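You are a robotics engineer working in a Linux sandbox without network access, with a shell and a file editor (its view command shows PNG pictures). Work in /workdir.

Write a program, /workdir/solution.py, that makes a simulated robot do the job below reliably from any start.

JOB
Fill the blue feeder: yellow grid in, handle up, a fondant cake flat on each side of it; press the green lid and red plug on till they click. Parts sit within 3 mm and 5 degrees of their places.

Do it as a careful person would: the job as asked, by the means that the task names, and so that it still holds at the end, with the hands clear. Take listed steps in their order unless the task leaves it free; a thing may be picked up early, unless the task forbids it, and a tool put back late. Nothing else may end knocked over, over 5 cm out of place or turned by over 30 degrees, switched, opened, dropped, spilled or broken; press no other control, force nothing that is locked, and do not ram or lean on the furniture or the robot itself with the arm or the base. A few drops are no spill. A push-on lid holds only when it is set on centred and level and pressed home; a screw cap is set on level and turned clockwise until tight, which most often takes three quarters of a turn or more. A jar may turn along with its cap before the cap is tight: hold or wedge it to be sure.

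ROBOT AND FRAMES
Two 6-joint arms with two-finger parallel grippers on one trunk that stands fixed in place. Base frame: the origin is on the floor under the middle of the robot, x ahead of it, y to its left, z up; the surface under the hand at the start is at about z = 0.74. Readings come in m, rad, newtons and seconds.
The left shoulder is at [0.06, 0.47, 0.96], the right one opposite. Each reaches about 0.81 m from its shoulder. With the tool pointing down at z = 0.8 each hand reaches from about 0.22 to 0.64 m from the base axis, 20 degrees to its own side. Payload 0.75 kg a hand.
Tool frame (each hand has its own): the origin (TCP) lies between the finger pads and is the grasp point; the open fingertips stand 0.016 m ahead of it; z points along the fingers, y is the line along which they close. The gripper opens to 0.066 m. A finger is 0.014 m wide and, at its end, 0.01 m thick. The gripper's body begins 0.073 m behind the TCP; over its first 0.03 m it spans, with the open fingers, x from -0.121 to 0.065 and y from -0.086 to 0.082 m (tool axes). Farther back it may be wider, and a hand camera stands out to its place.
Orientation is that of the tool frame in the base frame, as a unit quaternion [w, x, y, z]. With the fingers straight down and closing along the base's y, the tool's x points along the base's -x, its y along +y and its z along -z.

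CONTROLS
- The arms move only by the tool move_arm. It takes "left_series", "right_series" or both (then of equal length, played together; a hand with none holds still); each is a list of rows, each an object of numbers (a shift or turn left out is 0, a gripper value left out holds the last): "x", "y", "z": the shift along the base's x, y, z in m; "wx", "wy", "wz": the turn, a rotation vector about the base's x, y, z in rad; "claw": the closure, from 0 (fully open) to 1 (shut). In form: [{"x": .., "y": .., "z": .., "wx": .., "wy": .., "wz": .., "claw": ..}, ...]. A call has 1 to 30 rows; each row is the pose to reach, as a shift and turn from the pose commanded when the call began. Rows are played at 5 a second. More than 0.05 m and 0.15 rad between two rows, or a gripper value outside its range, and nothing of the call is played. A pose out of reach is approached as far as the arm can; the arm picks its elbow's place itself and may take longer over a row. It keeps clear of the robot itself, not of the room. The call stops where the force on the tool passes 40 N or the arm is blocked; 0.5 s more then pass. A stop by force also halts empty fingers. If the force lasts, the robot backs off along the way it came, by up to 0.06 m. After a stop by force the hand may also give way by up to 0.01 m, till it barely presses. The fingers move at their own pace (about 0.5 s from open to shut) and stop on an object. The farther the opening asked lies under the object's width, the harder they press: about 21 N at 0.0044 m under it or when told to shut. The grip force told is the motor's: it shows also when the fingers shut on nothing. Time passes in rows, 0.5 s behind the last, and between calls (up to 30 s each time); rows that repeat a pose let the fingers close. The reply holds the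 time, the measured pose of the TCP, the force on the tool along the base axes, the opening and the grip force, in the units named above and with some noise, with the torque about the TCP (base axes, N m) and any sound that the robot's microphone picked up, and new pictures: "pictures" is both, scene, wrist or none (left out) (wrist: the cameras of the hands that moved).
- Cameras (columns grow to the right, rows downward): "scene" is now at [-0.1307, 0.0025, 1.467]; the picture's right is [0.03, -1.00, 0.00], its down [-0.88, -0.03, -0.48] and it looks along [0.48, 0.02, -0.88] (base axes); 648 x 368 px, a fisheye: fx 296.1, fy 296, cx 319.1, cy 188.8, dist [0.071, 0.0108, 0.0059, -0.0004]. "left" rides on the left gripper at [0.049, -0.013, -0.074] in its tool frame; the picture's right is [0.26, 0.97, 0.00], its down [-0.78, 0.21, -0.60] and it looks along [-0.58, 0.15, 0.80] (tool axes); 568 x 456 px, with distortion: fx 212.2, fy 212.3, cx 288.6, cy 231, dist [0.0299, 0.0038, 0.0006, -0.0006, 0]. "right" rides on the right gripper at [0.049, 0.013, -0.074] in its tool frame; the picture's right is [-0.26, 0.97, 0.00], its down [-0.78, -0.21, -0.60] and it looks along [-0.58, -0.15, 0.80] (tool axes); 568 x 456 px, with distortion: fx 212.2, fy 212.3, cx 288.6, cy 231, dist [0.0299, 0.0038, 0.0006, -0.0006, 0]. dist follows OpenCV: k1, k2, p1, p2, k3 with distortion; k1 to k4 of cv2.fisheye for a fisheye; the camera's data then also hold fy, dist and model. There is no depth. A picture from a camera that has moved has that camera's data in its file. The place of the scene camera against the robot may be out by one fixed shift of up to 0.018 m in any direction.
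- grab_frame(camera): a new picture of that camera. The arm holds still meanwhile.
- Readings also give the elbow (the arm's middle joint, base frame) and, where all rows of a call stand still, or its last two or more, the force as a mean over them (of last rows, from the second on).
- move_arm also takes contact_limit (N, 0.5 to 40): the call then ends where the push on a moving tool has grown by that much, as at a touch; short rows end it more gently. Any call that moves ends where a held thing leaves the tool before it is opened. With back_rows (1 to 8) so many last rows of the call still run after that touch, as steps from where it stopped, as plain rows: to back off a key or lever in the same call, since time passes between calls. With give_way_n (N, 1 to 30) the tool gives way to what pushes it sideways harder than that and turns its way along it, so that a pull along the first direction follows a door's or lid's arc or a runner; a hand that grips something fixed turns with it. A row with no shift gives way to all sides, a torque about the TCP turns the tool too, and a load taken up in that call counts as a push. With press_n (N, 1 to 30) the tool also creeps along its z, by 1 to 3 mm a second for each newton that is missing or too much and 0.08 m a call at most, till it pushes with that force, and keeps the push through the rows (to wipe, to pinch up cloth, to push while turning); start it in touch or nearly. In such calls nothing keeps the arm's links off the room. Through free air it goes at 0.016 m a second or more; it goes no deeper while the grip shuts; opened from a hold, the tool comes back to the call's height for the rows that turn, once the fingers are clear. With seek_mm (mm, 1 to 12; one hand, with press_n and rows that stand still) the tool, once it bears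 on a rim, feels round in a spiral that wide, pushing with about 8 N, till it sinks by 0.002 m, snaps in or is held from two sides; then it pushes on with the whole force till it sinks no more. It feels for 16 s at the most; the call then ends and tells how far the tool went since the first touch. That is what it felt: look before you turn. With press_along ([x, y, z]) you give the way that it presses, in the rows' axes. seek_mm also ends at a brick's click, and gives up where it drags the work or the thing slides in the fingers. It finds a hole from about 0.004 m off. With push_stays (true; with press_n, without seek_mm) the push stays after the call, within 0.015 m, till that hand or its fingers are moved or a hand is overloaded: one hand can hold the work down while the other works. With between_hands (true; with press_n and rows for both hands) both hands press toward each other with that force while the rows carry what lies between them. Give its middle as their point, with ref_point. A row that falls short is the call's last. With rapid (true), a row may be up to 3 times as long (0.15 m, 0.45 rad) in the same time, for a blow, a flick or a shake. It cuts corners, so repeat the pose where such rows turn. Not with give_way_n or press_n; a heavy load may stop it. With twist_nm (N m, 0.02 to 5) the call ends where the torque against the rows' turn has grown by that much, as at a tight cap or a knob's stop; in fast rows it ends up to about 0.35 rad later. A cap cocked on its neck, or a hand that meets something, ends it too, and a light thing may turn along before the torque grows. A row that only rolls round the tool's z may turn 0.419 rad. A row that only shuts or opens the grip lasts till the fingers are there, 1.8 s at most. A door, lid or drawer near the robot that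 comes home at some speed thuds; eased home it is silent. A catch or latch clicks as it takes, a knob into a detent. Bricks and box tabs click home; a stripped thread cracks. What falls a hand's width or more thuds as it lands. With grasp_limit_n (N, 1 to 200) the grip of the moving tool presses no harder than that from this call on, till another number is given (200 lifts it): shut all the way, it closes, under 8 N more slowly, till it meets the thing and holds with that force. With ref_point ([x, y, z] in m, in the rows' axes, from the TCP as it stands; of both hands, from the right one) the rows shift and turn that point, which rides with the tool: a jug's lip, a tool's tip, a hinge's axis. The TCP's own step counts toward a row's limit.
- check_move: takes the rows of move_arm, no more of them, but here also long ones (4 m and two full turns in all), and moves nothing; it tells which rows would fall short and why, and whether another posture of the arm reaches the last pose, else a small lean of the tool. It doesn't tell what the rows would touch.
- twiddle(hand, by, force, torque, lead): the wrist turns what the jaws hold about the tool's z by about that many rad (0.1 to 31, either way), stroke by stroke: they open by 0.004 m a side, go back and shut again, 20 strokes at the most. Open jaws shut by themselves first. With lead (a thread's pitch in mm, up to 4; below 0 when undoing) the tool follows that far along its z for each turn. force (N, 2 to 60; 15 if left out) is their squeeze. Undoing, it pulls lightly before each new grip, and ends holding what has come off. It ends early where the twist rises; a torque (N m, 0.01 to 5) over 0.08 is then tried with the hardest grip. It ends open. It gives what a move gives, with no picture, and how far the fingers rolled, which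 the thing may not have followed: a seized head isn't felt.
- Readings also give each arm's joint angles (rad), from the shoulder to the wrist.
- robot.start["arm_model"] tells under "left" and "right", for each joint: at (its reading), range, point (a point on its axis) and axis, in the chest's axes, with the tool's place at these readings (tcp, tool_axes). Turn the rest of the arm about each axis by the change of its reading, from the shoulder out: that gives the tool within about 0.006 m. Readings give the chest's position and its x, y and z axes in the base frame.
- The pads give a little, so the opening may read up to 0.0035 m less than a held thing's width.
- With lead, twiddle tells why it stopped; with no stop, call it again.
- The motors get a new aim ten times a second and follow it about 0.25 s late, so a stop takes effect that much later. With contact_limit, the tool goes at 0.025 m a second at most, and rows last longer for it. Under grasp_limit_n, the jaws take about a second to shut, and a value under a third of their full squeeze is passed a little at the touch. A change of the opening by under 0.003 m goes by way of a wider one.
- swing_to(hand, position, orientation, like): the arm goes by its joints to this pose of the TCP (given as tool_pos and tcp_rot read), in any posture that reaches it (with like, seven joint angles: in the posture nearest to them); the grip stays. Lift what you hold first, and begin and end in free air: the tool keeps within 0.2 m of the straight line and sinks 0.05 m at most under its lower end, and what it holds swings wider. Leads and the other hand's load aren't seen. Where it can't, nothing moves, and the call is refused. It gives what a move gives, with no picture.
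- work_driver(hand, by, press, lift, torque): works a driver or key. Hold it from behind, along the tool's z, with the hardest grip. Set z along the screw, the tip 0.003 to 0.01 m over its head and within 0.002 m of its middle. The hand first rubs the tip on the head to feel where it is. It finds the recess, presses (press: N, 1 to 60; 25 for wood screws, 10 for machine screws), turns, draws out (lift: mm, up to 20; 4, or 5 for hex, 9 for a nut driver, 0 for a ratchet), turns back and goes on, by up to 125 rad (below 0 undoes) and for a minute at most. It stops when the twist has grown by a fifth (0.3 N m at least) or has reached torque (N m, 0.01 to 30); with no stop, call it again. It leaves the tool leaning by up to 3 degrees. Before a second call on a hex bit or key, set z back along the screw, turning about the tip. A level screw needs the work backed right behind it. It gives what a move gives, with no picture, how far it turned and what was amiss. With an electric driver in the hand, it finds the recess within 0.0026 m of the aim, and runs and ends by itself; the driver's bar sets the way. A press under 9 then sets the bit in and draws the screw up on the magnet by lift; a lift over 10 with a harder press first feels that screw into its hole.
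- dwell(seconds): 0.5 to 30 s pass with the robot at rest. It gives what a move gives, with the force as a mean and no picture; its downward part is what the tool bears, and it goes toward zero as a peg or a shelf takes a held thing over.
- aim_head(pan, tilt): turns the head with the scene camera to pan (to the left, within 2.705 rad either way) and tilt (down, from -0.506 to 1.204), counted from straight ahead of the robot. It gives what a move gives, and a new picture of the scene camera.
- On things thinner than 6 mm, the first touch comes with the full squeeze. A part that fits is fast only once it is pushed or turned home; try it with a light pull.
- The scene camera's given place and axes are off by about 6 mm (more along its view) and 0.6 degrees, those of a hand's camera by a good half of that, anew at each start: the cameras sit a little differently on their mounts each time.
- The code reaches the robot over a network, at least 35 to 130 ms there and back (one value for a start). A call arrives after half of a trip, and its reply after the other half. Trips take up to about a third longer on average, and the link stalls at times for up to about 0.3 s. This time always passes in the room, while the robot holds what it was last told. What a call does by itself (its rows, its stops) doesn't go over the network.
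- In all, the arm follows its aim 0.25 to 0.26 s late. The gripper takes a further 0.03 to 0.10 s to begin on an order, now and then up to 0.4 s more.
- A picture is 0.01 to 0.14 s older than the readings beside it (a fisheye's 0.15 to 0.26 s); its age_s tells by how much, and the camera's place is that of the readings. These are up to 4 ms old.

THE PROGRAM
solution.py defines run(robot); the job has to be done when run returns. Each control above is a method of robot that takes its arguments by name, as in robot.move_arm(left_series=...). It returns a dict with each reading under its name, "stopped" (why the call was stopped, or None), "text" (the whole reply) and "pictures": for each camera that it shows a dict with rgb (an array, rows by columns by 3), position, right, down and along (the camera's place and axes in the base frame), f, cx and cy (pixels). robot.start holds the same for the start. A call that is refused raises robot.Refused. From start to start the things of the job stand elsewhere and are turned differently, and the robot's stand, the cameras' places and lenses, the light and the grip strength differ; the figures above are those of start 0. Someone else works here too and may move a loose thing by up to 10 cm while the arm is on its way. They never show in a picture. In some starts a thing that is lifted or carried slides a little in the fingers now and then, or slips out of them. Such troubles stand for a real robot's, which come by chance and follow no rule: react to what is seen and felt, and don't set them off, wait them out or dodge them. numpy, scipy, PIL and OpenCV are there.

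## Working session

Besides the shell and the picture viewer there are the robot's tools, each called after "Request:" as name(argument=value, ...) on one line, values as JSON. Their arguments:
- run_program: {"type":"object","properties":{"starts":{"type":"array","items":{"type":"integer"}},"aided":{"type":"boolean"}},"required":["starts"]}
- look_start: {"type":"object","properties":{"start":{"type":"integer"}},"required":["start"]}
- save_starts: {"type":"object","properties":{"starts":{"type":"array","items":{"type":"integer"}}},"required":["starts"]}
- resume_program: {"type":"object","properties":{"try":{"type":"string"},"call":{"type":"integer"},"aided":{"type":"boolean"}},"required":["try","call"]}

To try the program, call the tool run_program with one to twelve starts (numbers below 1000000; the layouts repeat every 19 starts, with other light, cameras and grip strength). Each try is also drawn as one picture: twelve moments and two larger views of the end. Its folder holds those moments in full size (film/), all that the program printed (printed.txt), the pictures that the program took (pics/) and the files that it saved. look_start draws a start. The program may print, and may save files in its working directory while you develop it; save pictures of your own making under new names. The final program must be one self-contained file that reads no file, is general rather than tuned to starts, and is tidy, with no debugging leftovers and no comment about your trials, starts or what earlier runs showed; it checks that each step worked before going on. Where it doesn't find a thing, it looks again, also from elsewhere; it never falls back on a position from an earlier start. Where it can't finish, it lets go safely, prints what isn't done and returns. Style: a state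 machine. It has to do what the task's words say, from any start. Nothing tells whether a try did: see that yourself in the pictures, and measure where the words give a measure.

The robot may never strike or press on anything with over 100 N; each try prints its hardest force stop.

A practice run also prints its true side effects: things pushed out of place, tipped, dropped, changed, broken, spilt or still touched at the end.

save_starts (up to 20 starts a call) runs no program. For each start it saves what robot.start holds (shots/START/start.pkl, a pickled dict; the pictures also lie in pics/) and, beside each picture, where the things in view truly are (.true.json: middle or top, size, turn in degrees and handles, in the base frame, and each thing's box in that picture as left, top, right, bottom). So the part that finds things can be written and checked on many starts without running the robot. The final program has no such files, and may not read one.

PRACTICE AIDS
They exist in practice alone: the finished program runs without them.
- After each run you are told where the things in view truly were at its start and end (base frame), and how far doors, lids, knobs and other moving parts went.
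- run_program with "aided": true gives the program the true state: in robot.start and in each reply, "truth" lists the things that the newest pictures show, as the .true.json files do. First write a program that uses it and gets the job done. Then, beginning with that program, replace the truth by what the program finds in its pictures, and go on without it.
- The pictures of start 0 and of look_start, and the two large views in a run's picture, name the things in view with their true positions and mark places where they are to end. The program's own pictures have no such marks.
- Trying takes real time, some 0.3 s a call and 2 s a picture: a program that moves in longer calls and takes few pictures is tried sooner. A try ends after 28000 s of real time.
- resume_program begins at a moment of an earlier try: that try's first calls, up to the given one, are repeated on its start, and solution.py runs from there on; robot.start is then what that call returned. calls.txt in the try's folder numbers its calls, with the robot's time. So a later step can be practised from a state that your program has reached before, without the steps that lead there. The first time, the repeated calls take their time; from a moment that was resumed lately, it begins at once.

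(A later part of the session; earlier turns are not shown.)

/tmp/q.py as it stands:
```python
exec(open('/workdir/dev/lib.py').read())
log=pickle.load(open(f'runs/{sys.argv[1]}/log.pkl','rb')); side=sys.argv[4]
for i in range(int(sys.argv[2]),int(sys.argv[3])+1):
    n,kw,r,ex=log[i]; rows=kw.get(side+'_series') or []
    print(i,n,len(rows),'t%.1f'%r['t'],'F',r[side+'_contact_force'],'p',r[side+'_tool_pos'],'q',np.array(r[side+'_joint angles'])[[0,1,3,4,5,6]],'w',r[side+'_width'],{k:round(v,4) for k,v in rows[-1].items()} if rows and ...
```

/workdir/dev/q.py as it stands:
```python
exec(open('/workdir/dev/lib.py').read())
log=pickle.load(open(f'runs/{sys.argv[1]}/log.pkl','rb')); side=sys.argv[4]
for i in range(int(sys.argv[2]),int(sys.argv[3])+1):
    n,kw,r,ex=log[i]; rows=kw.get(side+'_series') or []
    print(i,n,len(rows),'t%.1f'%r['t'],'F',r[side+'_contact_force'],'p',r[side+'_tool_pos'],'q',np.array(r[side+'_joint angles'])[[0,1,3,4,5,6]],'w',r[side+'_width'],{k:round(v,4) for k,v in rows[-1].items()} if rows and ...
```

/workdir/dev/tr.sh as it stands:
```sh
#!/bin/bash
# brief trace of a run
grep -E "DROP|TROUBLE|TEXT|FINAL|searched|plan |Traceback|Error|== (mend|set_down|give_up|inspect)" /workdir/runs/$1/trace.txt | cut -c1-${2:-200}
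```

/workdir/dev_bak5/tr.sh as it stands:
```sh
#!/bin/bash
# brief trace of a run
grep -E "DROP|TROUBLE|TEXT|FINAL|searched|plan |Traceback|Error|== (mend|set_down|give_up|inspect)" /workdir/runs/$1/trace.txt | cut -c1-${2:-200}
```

```bash
cd /workdir; bash dev/tr.sh 024_start68; echo; grep -B24 "FINAL offset lid" runs/024_start72/trace.txt | cut -c1-220; grep -B16 "FINAL offset first" runs/024_start59/trace.txt | cut -c1-220
```

```text
  4 plan grid left 3.7 tilt 0  0
 52 FINAL offset grid [-0.5 -0.6 1.0 -0.1 0.2 -0.0] TRUE -0.1 -1.0 z767 yaw0 feeder [432, 59, 767]
 52 plan first cake left 0.0 tilt 0  0
 90 FINAL offset first cake [-1.7 -0.1 -0.0 0.0 0.1 -0.9] TRUE -2.7 -0.4 z766 yaw-1 feeder [432, 59, 767]
 90 plan second cake left 0.5 tilt -10  0
107    TEXT stopped in row 20 (left hand): the held thing left the tool; the commanded pose is now the measured one
107 TROUBLE stopped in row 20 (left hand): the held thing left the tool; the commanded pose is now the measured one
111    searched ['left', 'right', 'scene'] missing [] EST [430. 320. 759.] tilt 0 TRUE [(400, 60, 766, 0), (433, 315, 759, 0)]
111 plan second cake left 0.5 tilt -10  0
153 FINAL offset second cake [1.3 2.6 0.1 0.0 0.0 -0.6] TRUE 1.7 1.5 z766 yaw-1 feeder [432, 59, 767]
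153 == mend second cake
169 FINAL offset second cake [-1.0 -0.5 0.0 0.0 0.1 -0.3] TRUE -1.4 -1.4 z766 yaw-1 feeder [432, 59, 767]
169 plan lid left 4.0 tilt 25  0
184    TEXT stopped in row 6 (left hand): the held thing left the tool; the commanded pose is now the measured one
184 TROUBLE stopped in row 6 (left hand): the held thing left the tool; the commanded pose is now the measured one
188    searched ['left', 'right', 'scene'] missing [] EST [383. -86. 754.] tilt 0 TRUE [(385, -87, 754, 0)]
188 plan lid left 3.8 tilt 25  0
226    TEXT heard: snap
230 FINAL offset lid [0.3 -0.1 -0.0 0.2 -0.1 -0.2] TRUE 0.0 0.0 z800 yaw0 feeder [432, 59, 767]
230 plan plug right 4.0 tilt 25  0
267    TEXT heard: snap
271 FINAL offset plug [-0.2 0.4 -0.9 -0.0 0.5 0.0] TRUE 0.0 0.0 z817 yaw-29 feeder [431, 59, 800]

155    see r:lid 0.80/145/1
155    grip error [1.2 0.2 -0.2 0.2 -0.1 -0.5]
155 == grasp lid
156    width 0.0358
158    see r:lid 0.70/131/0
158    in hand [0.9 0.1 -0.3 0.2 -0.1 -0.7]
158 == carry lid
162    see l:feed 0.68/189/4  s:feed 0.86/51/0  r:feed 0.88/94/3
164    see r:lid 0.88/170/0  l:lid 0.84/212/6  l:feed 0.90/97/1  s:lid 0.82/83/0  s:feed 0.00/0/-1  r:feed -
164    offset [-4.8 5.8 27.4 0.7 1.9 0.8] in hand [0.9 0.2 -0.4 0.1 0.0 -0.8] TRUE -3.9 4.3 z826 yaw1 feeder [377, -95, 767]
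164 == align lid
169    steer 3.7/8 1.6/7 0.2/4 0.7/2 0.4/-0 [0.1 -0.3 -0.2 0.4 0.3 -0.1]
170    see r:lid 0.89/174/1  l:lid 0.80/233/1  l:feed 0.95/105/35  s:lid 0.82/81/0  s:feed 0.00/0/-1  r:feed -
170    offset [0.7 0.8 14.6 0.5 -0.2 -0.2] in hand [0.9 0.2 -0.4 0.0 0.0 -0.8] TRUE 0.2 -1.0 z813 yaw1 feeder [377, -95, 767]
170 == lower lid
180    steer 1.3/13 1.8/9 1.2/7 2.1/3 2.0/2 1.5/1 1.3/1 1.2/1 1.2/1 1.0/1 0.8/1 [0.5 -0.1 1.4 -0.3 -0.6 0.5]
181    see r:lid 0.87/169/2  l:lid 0.84/233/7  l:feed 0.92/62/6  s:lid 0.68/72/0  s:feed 0.00/0/-1  r:feed -
181    offset [0.6 1.2 4.6 -0.2 0.4 1.3] in hand [1.1 0.3 -0.6 -0.3 0.5 -2.0] TRUE 0.0 0.0 z801 yaw1 feeder [379, -96, 767]
181 == press lid
182    TEXT heard: snap
182    press 16 [3.0, 5.4, 28.0] [0.3823, -0.094, 0.8168]
183 == release lid
185 == check lid
186    see l:feed 0.92/59/-1  l:lid 0.97/317/5  s:feed 0.00/0/-1  s:lid 0.78/93/0  r:feed -  r:lid 0.88/213/1  l!:feed 0.92/61/1  s!:feed 0.00/0/-1  r!:feed 0.00/0/-1
186 FINAL offset lid [0.7 1.2 2.8 -0.2 0.2 1.1] TRUE 0.0 0.0 z800 yaw0 feeder [378, -98, 767]
 82 == carry first cake
 85    see r:feed 0.94/287/2  s:feed 0.89/186/1  l:feed 0.86/64/3
 88    see l:firs 0.69/59/2  r:firs 0.81/101/8  r:feed 0.93/235/1  s:firs 0.88/71/1  s:feed 0.83/153/0  l:feed 0.90/109/8
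 88    offset [6.5 7.6 64.5 3.3 -1.9 -0.4] in hand [-0.2 0.2 -2.0 -0.2 0.1 -0.8] TRUE 6.7 6.4 z829 yaw-1 feeder [502, 2, 767]
 88 == align first cake
 90    steer 1.3/6 0.9/-1 [0.0 1.4 -0.5 0.4 -0.1 0.1]
 91    see l:firs 0.73/63/1  r:firs 0.71/88/2  r:feed 0.91/228/1  s:firs 0.82/46/1  s:feed 0.92/131/0  l:feed 0.91/103/5
 91    offset [1.6 -0.4 52.8 -0.1 -0.3 0.2] in hand [-0.1 0.2 -2.0 -0.2 0.1 -0.9] TRUE 2.5 -0.5 z818 yaw0 feeder [502, 2, 767]
 91 == lower_cake first cake
105    steer 1.5/27 0.8/27 0.6/27 3.3/25 1.6/23 2.5/17 2.5/15 2.9/14 2.0/14 3.7/13 0.2/13 1.3/7 0.2/3 2.1/-1 0.3/-1 [0.2 -0.2 -1.5 -0.4 -0.6 0.3]
106    see l:firs 0.81/68/1  r:firs 0.54/56/1  r:feed 0.97/245/1  s:firs 0.60/28/0  s:feed 0.83/138/0  l:feed 0.73/127/2
106    offset [-0.3 -0.8 24.2 -0.6 0.6 0.2] in hand [-0.1 0.2 -2.1 -0.2 0.2 -0.9] TRUE 0.5 -0.5 z789 yaw-0 feeder [502, 2, 767]
106    tips 1.9 off 1.14
106 == release first cake
108 == check first cake
109    see r:feed 0.97/298/0  r:firs 0.65/74/1  s:feed 0.71/135/1  s:firs 0.84/57/0  l:feed 0.95/253/2  l:firs 0.93/90/1
109 FINAL offset first cake [-1.1 -1.8 -0.0 0.1 -0.1 -0.2] TRUE -0.5 -1.5 z766 yaw-1 feeder [502, 2, 767]
109 == mend first cake
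112    see r:feed 0.98/280/2  s:feed 0.75/141/2  l:feed 0.94/194/1
118    steer 0.5/22 0.6/18 0.7/15 0.4/10 0.6/4 1.0/1 0.3/1 [-0.4 0.3 0.9 -0.3 -0.7 0.1]
119    press 6 [-10.4, 9.2, 6.3] [0.4726, 0.0046, 0.8014]
121    steer 4.1/-10 2.6/-10 0.4/-10 [-0.1 0.2 -10.2 0.4 0.9 0.1]
123 == check first cake
124    see r:feed 0.96/285/1  r:firs 0.67/65/2  s:feed 0.88/166/0  s:firs 0.86/56/1  l:feed 0.94/203/1  l:firs 0.92/62/1
124 FINAL offset first cake [1.5 2.3 -0.1 0.0 -0.0 0.0] TRUE 2.6 2.5 z766 yaw-0 feeder [502, 2, 767]
124 == mend first cake
126    see r:feed 0.97/281/4  s:feed 0.90/171/0  l:feed 0.94/197/1
132    steer 1.2/23 0.2/18 0.4/15 0.3/10 0.1/7 0.3/3 0.2/-0 [0.2 -0.1 -0.1 -0.1 -0.5 0.2]
133    press 6 [7.6, -6.4, 14.9] [0.4688, 0.0064, 0.8012]
137    steer 5.2/-10 5.1/-10 1.0/-10 1.0/-10 0.8/-10 [-0.4 -0.0 -9.9 0.0 -0.8 -0.0]
139 == check first cake
140    see r:feed 0.96/284/1  r:firs 0.65/69/1  s:feed 0.86/164/1  s:firs 0.91/59/1  l:feed 0.94/198/1  l:firs 0.91/59/1
140 FINAL offset first cake [-0.1 0.4 -0.1 0.1 -0.0 0.2] TRUE 0.6 0.5 z766 yaw0 feeder [502, 2, 767]
```

```bash
cd /workdir; grep -h "heard" runs/*/trace.txt | sed 's/.*heard/heard/' | sort | uniq -c; grep -l "pop" runs/*/trace.txt; python3 dev/q.py 024_start71 255 266 right; python3 - <<'EOF'
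import pickle
log=pickle.load(open('/workdir/runs/024_start71/log.pkl','rb'))
print(log[264][2]['text']); print(log[267][2]['truth'])
EOF
```

```text
      2 heard: pop
     54 heard: snap
      2 heard: snap | stops so far: 1
      1 heard: thud
runs/024_start71/trace.txt
runs/024_start74/trace.txt
255 move_arm 1 t467.9 F [1.5, 1.0, 4.4] p [0.4232, 0.0545, 0.8534] q [ 0.94  0.82  1.05  0.11  0.79 -0.29] w 0.0286 
256 move_arm 1 t468.7 F [1.5, 2.0, 4.0] p [0.4232, 0.0544, 0.853] q [ 0.94  0.82  1.06  0.11  0.79 -0.29] w 0.0286 
257 move_arm 1 t470.7 F [1.1, 1.8, 3.2] p [0.4234, 0.0553, 0.8498] q [ 0.94  0.83  1.06  0.12  0.78 -0.3 ] w 0.0286 
258 move_arm 1 t471.6 F [0.9, 1.8, 3.5] p [0.4229, 0.0546, 0.8462] q [ 0.94  0.83  1.07  0.12  0.77 -0.3 ] w 0.0286 
259 move_arm 1 t472.5 F [1.6, 2.6, 3.8] p [0.4228, 0.0542, 0.843] q [ 0.94  0.83  1.07  0.12  0.76 -0.3 ] w 0.0286 
260 move_arm 1 t473.4 F [-0.6, 0.6, 3.7] p [0.4229, 0.0543, 0.8388] q [ 0.94  0.84  1.07  0.12  0.75 -0.3 ] w 0.0286 
261 move_arm 1 t474.2 F [2.6, 2.5, -0.1] p [0.4232, 0.0546, 0.8379] q [ 0.94  0.84  1.08  0.12  0.74 -0.31] w 0.0286 
262 move_arm 1 t475.1 F [2.7, 4.4, -0.8] p [0.4232, 0.0546, 0.8379] q [ 0.94  0.84  1.08  0.12  0.74 -0.31] w 0.0286 
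263 move_arm 11 t479.2 F [-5.0, -7.2, 13.9] p [0.4232, 0.0545, 0.8361] q [ 0.94  0.84  1.08  0.13  0.74 -0.31] w 0.0286 
264 move_arm 6 t481.1 F [6.7, 10.1, -0.8] p [0.4233, 0.0541, 0.8364] q [ 0.94  0.84  1.08  0.14  0.73 -0.32] w 0.0286 
265 move_arm 1 t482.1 F [6.5, 8.5, -1.1] p [0.4226, 0.0542, 0.8362] q [ 0.94  0.84  1.09  0.14  0.73 -0.32] w 0.0454 
266 move_arm 10 t484.8 F [0.7, 1.4, -4.9] p [0.4237, 0.0545, 0.9044] q [ 0.94  0.76  1.    0.12  0.9  -0.29] w 0.0454 
t: 481.1
left_tool_pos: [0.4105, 0.1815, 0.9278]
left_tcp_rot: [0.29, 0.561, 0.737, -0.242]
left_contact_force: [3.2, -1.3, -2.4]
left_moment: [0.02, 0.02, -0.04]
left_width: 0.0657
left_grip_force: 0.2
left_joint angles: [0.443, 0.173, 0.0, 2.019, 1.03, 0.696, -1.599]
left_elbow: [0.1585, 0.4222, 1.244]
right_tool_pos: [0.4233, 0.0541, 0.8364]
right_tcp_rot: [0.21, -0.537, 0.807, 0.127]
right_contact_force: [6.7, 10.1, -0.8]
right_moment: [-0.29, -0.08, -0.03]
right_width: 0.0286
right_grip_force: 33.2
right_joint angles: [0.935, 0.84, 0.0, 1.084, 0.136, 0.735, -0.316]
right_elbow: [0.2165, -0.2608, 1.1183]
right joints allow a turn about the tool's z of: [3.316, -2.618]
chest position: [0.0001, -0.0003, 0.96]
chest axes: [[1.0, 0.0, 0.0], [0.0, 1.0, 0.0], [0.0, 0.0, 1.0]]
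head pan, tilt: [0.051, 0.949]
heard: pop
[{'name': 'fondant feeder', 'centre': [0.429, 0.051, 0.767], 'size': [0.116, 0.132, 0.054], 'yaw': -95.0, 'tilt': 0, 'foot_top_z': [0.74, 0.794]}, {'name': 'feeder lid', 'centre': [0.429, 0.051, 0.8], 'size': [0.123, 0.139, 0.028], 'yaw': -94.0, 'tilt': 0, 'foot_top_z': [0.786, 0.814]}, {'name': 'vent plug', 'centre': [0.429, 0.051, 0.817], 'size': [0.03, 0.03, 0.023], 'yaw': 85.0, 'tilt': 0, 'foot_top_z': [0.805, 0.828]}, {'name': 'marker pen', 'centre': [0.63, 0.13, 0.749], 'size': [0.135, 0.02, 0.018], 'yaw': -82.0, 'tilt': 0, 'foot_top_z': [0.74, 0.758]}, {'name': 'silicone spatula', 'centre': [0.66, 0.36, 0.746], 'size': [0.266, 0.054, 0.013], 'yaw': -86.0, 'tilt': 0, 'foot_top_z': [0.74, 0.753], 'handles': [[0.657, 0.409, 0.747]]}, {'name': 'top wax paper sheet', 'centre': [0.714, -0.193, 0.741], 'corners': [[0.898, -0.196, 0.741], [0.717, -0.009, 0.741], [0.53, -0.191, 0.741], [0.711, -0.377, 0.741]], 'top_z': 0.742}, {'name': 'middle wax paper sheet', 'centre': [0.713, -0.195, 0.741], 'corners': [[0.897, -0.2, 0.741], [0.717, -0.011, 0.741], [0.529, -0.191, 0.741], [0.708, -0.379, 0.741]], 'top_z': 0.742}, {'name': 'bottom wax paper sheet', 'centre': [0.712, -0.197, 0.74], 'corners': [[0.896, -0.204, 0.741], [0.718, -0.013, 0.74], [0.528, -0.191, 0.74], [0.706, -0.381, 0.74]], 'top_z': 0.741}, {'name': 'kitchen scale', 'centre': [0.44, -0.335, 0.749], 'size': [0.17, 0.2, 0.018], 'yaw': -90.0, 'tilt': 0, 'foot_top_z': [0.74, 0.758]}]
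```

View /workdir/runs/024_start65/film.png

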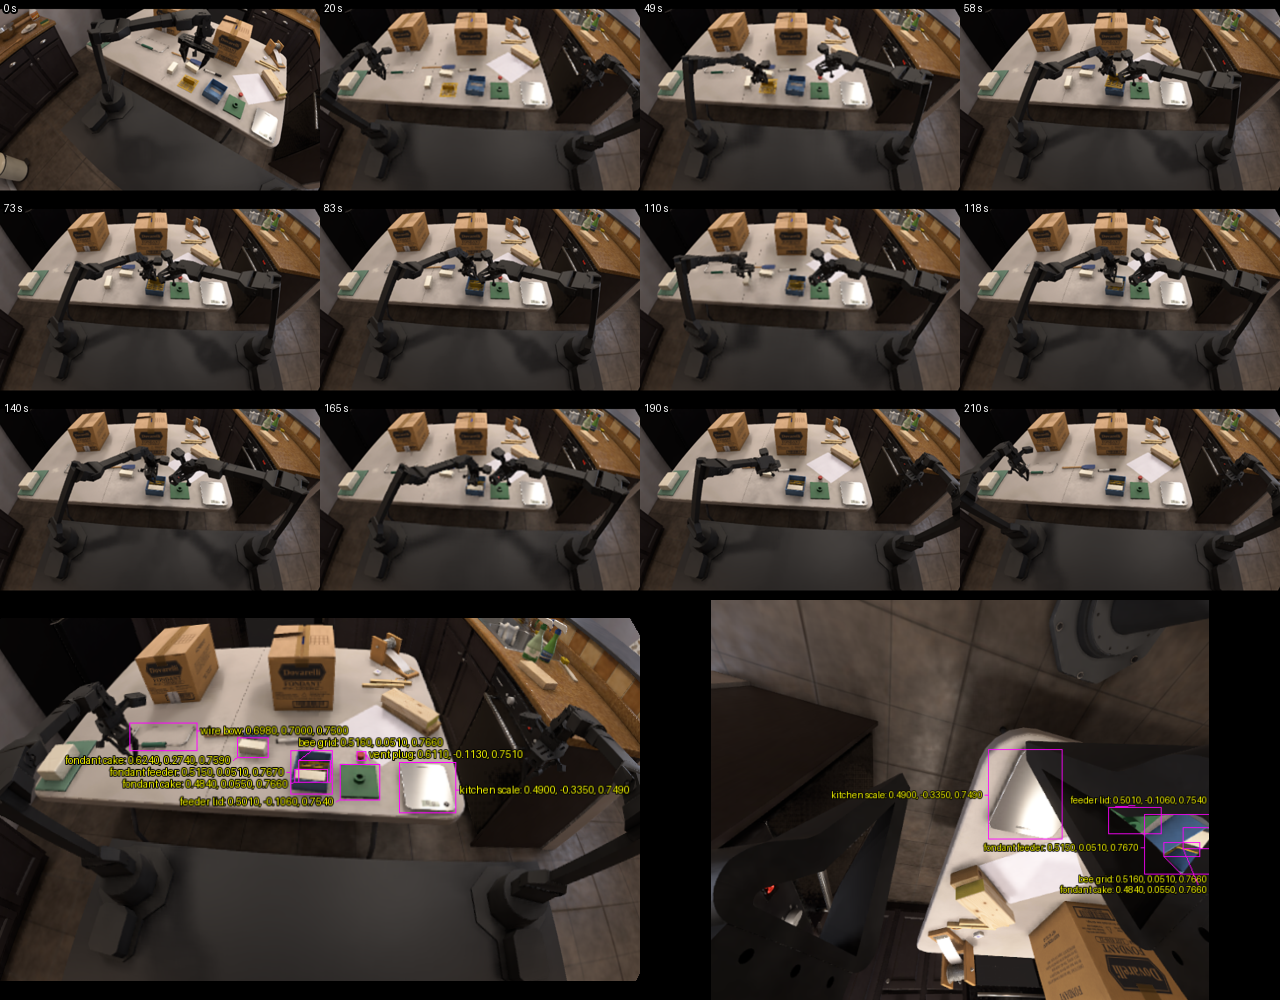

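```bash
cd /workdir; grep -B22 -A5 "heard: pop" runs/024_start74/trace.txt | cut -c1-220; n=$(grep "heard: pop" runs/024_start74/trace.txt | awk '{print $1}'); python3 dev/q.py 024_start74 $((n-4)) $((n+3)) right; for r in runs/02[0-4]_*; do echo -n "$r: "; grep -B1 "== press plug" $r/trace.txt | grep offset | sed 's/TRUE.*//' | tr '\n' ' '; grep "plan plug" $r/trace.txt | tail -1| cut -d' ' -f5-; done
```

```text
181    steer 1.6/20 1.7/14 2.0/13 0.4/8 0.7/4 1.0/2 0.7/-3 [-0.6 -0.8 -2.9 0.1 -0.1 -0.4]
182    see r:plug 0.86/62/0
182    grip error [-0.4 -0.8 -2.8 0.0 -0.1 -0.4]
182 == grasp plug
183    width 0.0285
185    see r:plug 0.77/57/0
185    in hand [-1.6 -0.0 -2.8 -0.4 0.4 0.0]
185 == carry plug
188    see l:lid 0.83/262/1  s:lid 0.89/173/2  r:lid 0.04/12/-1
190    see r:plug 0.87/56/0  l:plug 0.83/76/5  l:lid 0.85/290/2  s:plug 0.00/0/-1  s:lid 0.79/137/1  r:lid 0.87/150/6
190    offset [-0.8 -4.2 35.5 -0.5 -0.1 0.0] in hand [-1.3 0.0 -3.1 -0.5 0.5 0.1] TRUE -0.4 -5.0 z853 yaw27 feeder [383, -39, 800]
190 == align plug
199    steer 3.6/10 1.3/10 3.5/10 0.6/9 1.4/7 2.0/1 1.5/1 0.5/1 [-0.2 0.3 1.3 -0.2 -0.1 0.2]
200    see r:plug 0.79/44/0  l:plug 0.74/65/2  l:lid 0.80/234/0  s:plug 0.00/0/-1  s:lid 0.81/122/1  r:lid 0.91/138/1
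200    offset [-0.2 -0.3 16.5 0.1 -0.2 0.0] in hand [-1.3 0.0 -3.1 -0.6 0.5 0.1] TRUE 0.9 -1.1 z834 yaw27 feeder [383, -39, 800]
200 == lower plug
204    steer 0.6/15 0.6/13 0.9/9 0.7/5 0.8/1 [-0.5 0.1 1.0 -0.0 -0.2 0.2]
205    see r:plug 0.86/55/0  l:plug 0.83/57/1  l:lid 0.79/204/0  s:plug 0.00/0/-1  s:lid 0.85/109/2  r:lid 0.96/152/2
205    offset [-0.0 -0.3 2.1 0.4 0.4 0.0] in hand [-1.3 0.1 -3.1 -0.7 0.2 0.1] TRUE 0.9 -1.1 z820 yaw27 feeder [383, -39, 800]
205 == press plug
206    TEXT heard: snap
206    press 10 [3.4, 2.4, 18.0] [0.3826, -0.0412, 0.8339]
207    TEXT heard: pop
207 == release plug
209 == check plug
210    see l:lid 0.77/205/0  l:plug 0.87/53/1  s:lid 0.79/125/1  s:plug 0.88/36/0  r:lid 0.96/158/1  r:plug 0.88/54/1
210 FINAL offset plug [-0.2 0.2 -1.0 -0.0 0.3 0.0] TRUE 0.0 0.0 z817 yaw26 feeder [382, -40, 800]
210 == choose plug
203 move_arm 1 t364.0 F [1.0, 0.5, 4.3] p [0.3822, -0.0404, 0.8413] q [ 0.9   0.59  1.49  0.1   0.77 -0.17] w 0.0285 
204 move_arm 1 t364.9 F [1.3, 2.2, 3.0] p [0.3823, -0.0404, 0.8374] q [ 0.9   0.59  1.5   0.1   0.76 -0.17] w 0.0285 
205 move_arm 1 t365.7 F [1.0, 0.7, 3.1] p [0.3823, -0.0404, 0.8371] q [ 0.9   0.59  1.5   0.1   0.76 -0.17] w 0.0285 
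206 move_arm 11 t369.8 F [3.4, 2.4, 18.0] p [0.3826, -0.0412, 0.8339] q [ 0.9   0.59  1.5   0.09  0.74 -0.16] w 0.0285 
207 move_arm 6 t371.5 F [4.6, 4.5, -1.1] p [0.3825, -0.0413, 0.8344] q [ 0.9   0.59  1.5   0.1   0.74 -0.16] w 0.0285 
208 move_arm 1 t372.5 F [3.4, 4.8, -1.5] p [0.3833, -0.0407, 0.8347] q [ 0.9   0.59  1.5   0.1   0.74 -0.16] w 0.0464 
209 move_arm 10 t375.1 F [1.0, 1.8, -6.0] p [0.3837, -0.0388, 0.9072] q [ 0.9   0.5   1.41  0.09  0.93 -0.14] w 0.0464 
210 move_arm 1 t375.9 F [1.9, 1.6, -5.2] p [0.3838, -0.0387, 0.9076] q [ 0.9   0.5   1.41  0.09  0.93 -0.14] w 0.0464 
runs/020_start38: 273    offset [0.2 0.1 1.1 -0.0 0.3 -0.0] in hand [0.5 0.0 -1.4 -0.1 0.1 -0.0]  0.0 tilt 0
runs/021_start41: 0.0 tilt 0
runs/021_start43: 3.8 tilt 25
runs/021_start44: 302    offset [-1.5 -0.5 5.0 0.9 0.5 -0.0] in hand [-0.6 0.5 -2.9 -1.2 -3.9 1.3]  366    offset [0.5 -0.0 2.8 -0.5 0.8 0.0] in hand [1.5 0.3 -2.2 -1.7 2.1 0.6]  5.3 tilt 30
runs/022_start57: 204    offset [0.1 0.1 0.4 0.9 -0.6 -0.0] in hand [-0.1 0.2 -1.8 -0.8 0.6 0.2]  1.4 tilt 15
runs/022_start58: 222    offset [0.3 0.2 0.3 0.1 0.7 0.0] in hand [-0.0 0.1 -0.3 -0.9 -0.2 0.4]  6.3 tilt 30
runs/022_start61: 199    offset [-0.1 -0.5 2.2 -0.5 0.7 0.0] in hand [0.0 0.3 1.4 -1.3 -0.3 0.6]  1.2 tilt 15
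runs/022_start62: 230    offset [-0.3 -0.1 0.7 -0.1 0.1 0.0] in hand [0.2 -0.0 -0.9 -0.4 0.3 0.1]  3.8 tilt 25
runs/022_start64: 219    offset [-1.1 -0.0 1.2 -0.2 0.0 -0.0] in hand [-0.9 0.2 -1.0 -0.5 0.1 0.2]  6.9 tilt 35
runs/022_start75: 283    offset [-0.3 0.0 0.3 0.4 -1.2 -0.0] in hand [0.9 0.3 -0.1 -0.6 0.8 0.3]  9.0 tilt 40
runs/023_start41: 313    offset [0.1 -0.0 0.9 0.0 0.9 0.0] in hand [-0.8 -0.0 -0.7 -0.1 -1.0 0.0]  0.0 tilt 0  0
runs/023_start43: right 4.2 tilt 25  0
runs/023_start44: 5.0 tilt -22  0
runs/023_start66: 434    offset [0.2 0.1 0.8 -0.4 0.1 0.0] in hand [-0.7 -0.1 -2.5 -0.2 1.1 0.1]  5.3 tilt 30  0
runs/024_start59: 250    offset [-0.1 0.8 0.5 0.2 0.0 -0.0] in hand [0.2 0.3 -0.3 -1.2 0.0 0.4]  5.2 tilt 30  0
runs/024_start65: runs/024_start67: 240    offset [-0.3 0.5 2.5 -0.1 -0.5 0.0] in hand [0.4 0.0 -3.0 0.1 1.9 -0.0]  0.9 tilt 10  0
runs/024_start68: 266    offset [0.3 -0.1 1.1 -0.5 1.1 -0.0] in hand [0.7 0.2 -2.4 -0.7 1.4 0.2]  4.0 tilt 25  0
runs/024_start69: 197    offset [-0.7 0.4 1.6 0.6 0.0 0.0] in hand [1.6 0.1 -2.0 -0.2 2.6 0.0]  1.1 tilt 15  0
runs/024_start70: 195    offset [-0.4 0.3 2.1 0.4 -1.1 -0.0] in hand [1.4 0.1 -1.9 -0.5 1.3 0.1]  1.3 tilt 15  0
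runs/024_start71: 236    offset [-0.3 0.2 0.8 0.1 -0.8 0.0] in hand [-2.5 0.1 -2.8 -0.9 0.1 0.3]  262    offset [-0.4 -0.1 0.3 0.5 -0.8 0.0] in hand [-2.8 0.2 -2.3 -1.2 -0.2 0.5]  3.5 tilt 25  0
runs/024_start72: 219    offset [-0.2 0.6 2.4 -0.4 0.6 0.0] in hand [-0.5 0.0 5.2 -0.1 -0.1 -0.0]  0.0 tilt 0  0
runs/024_start73: 204    offset [0.2 -0.1 1.2 -0.0 0.8 0.0] in hand [-0.9 0.0 -0.2 -0.2 -0.4 0.1]  6.0 tilt 30  0
runs/024_start74: 205    offset [-0.0 -0.3 2.1 0.4 0.4 0.0] in hand [-1.3 0.1 -3.1 -0.7 0.2 0.1]  1.4 tilt 15  0
```

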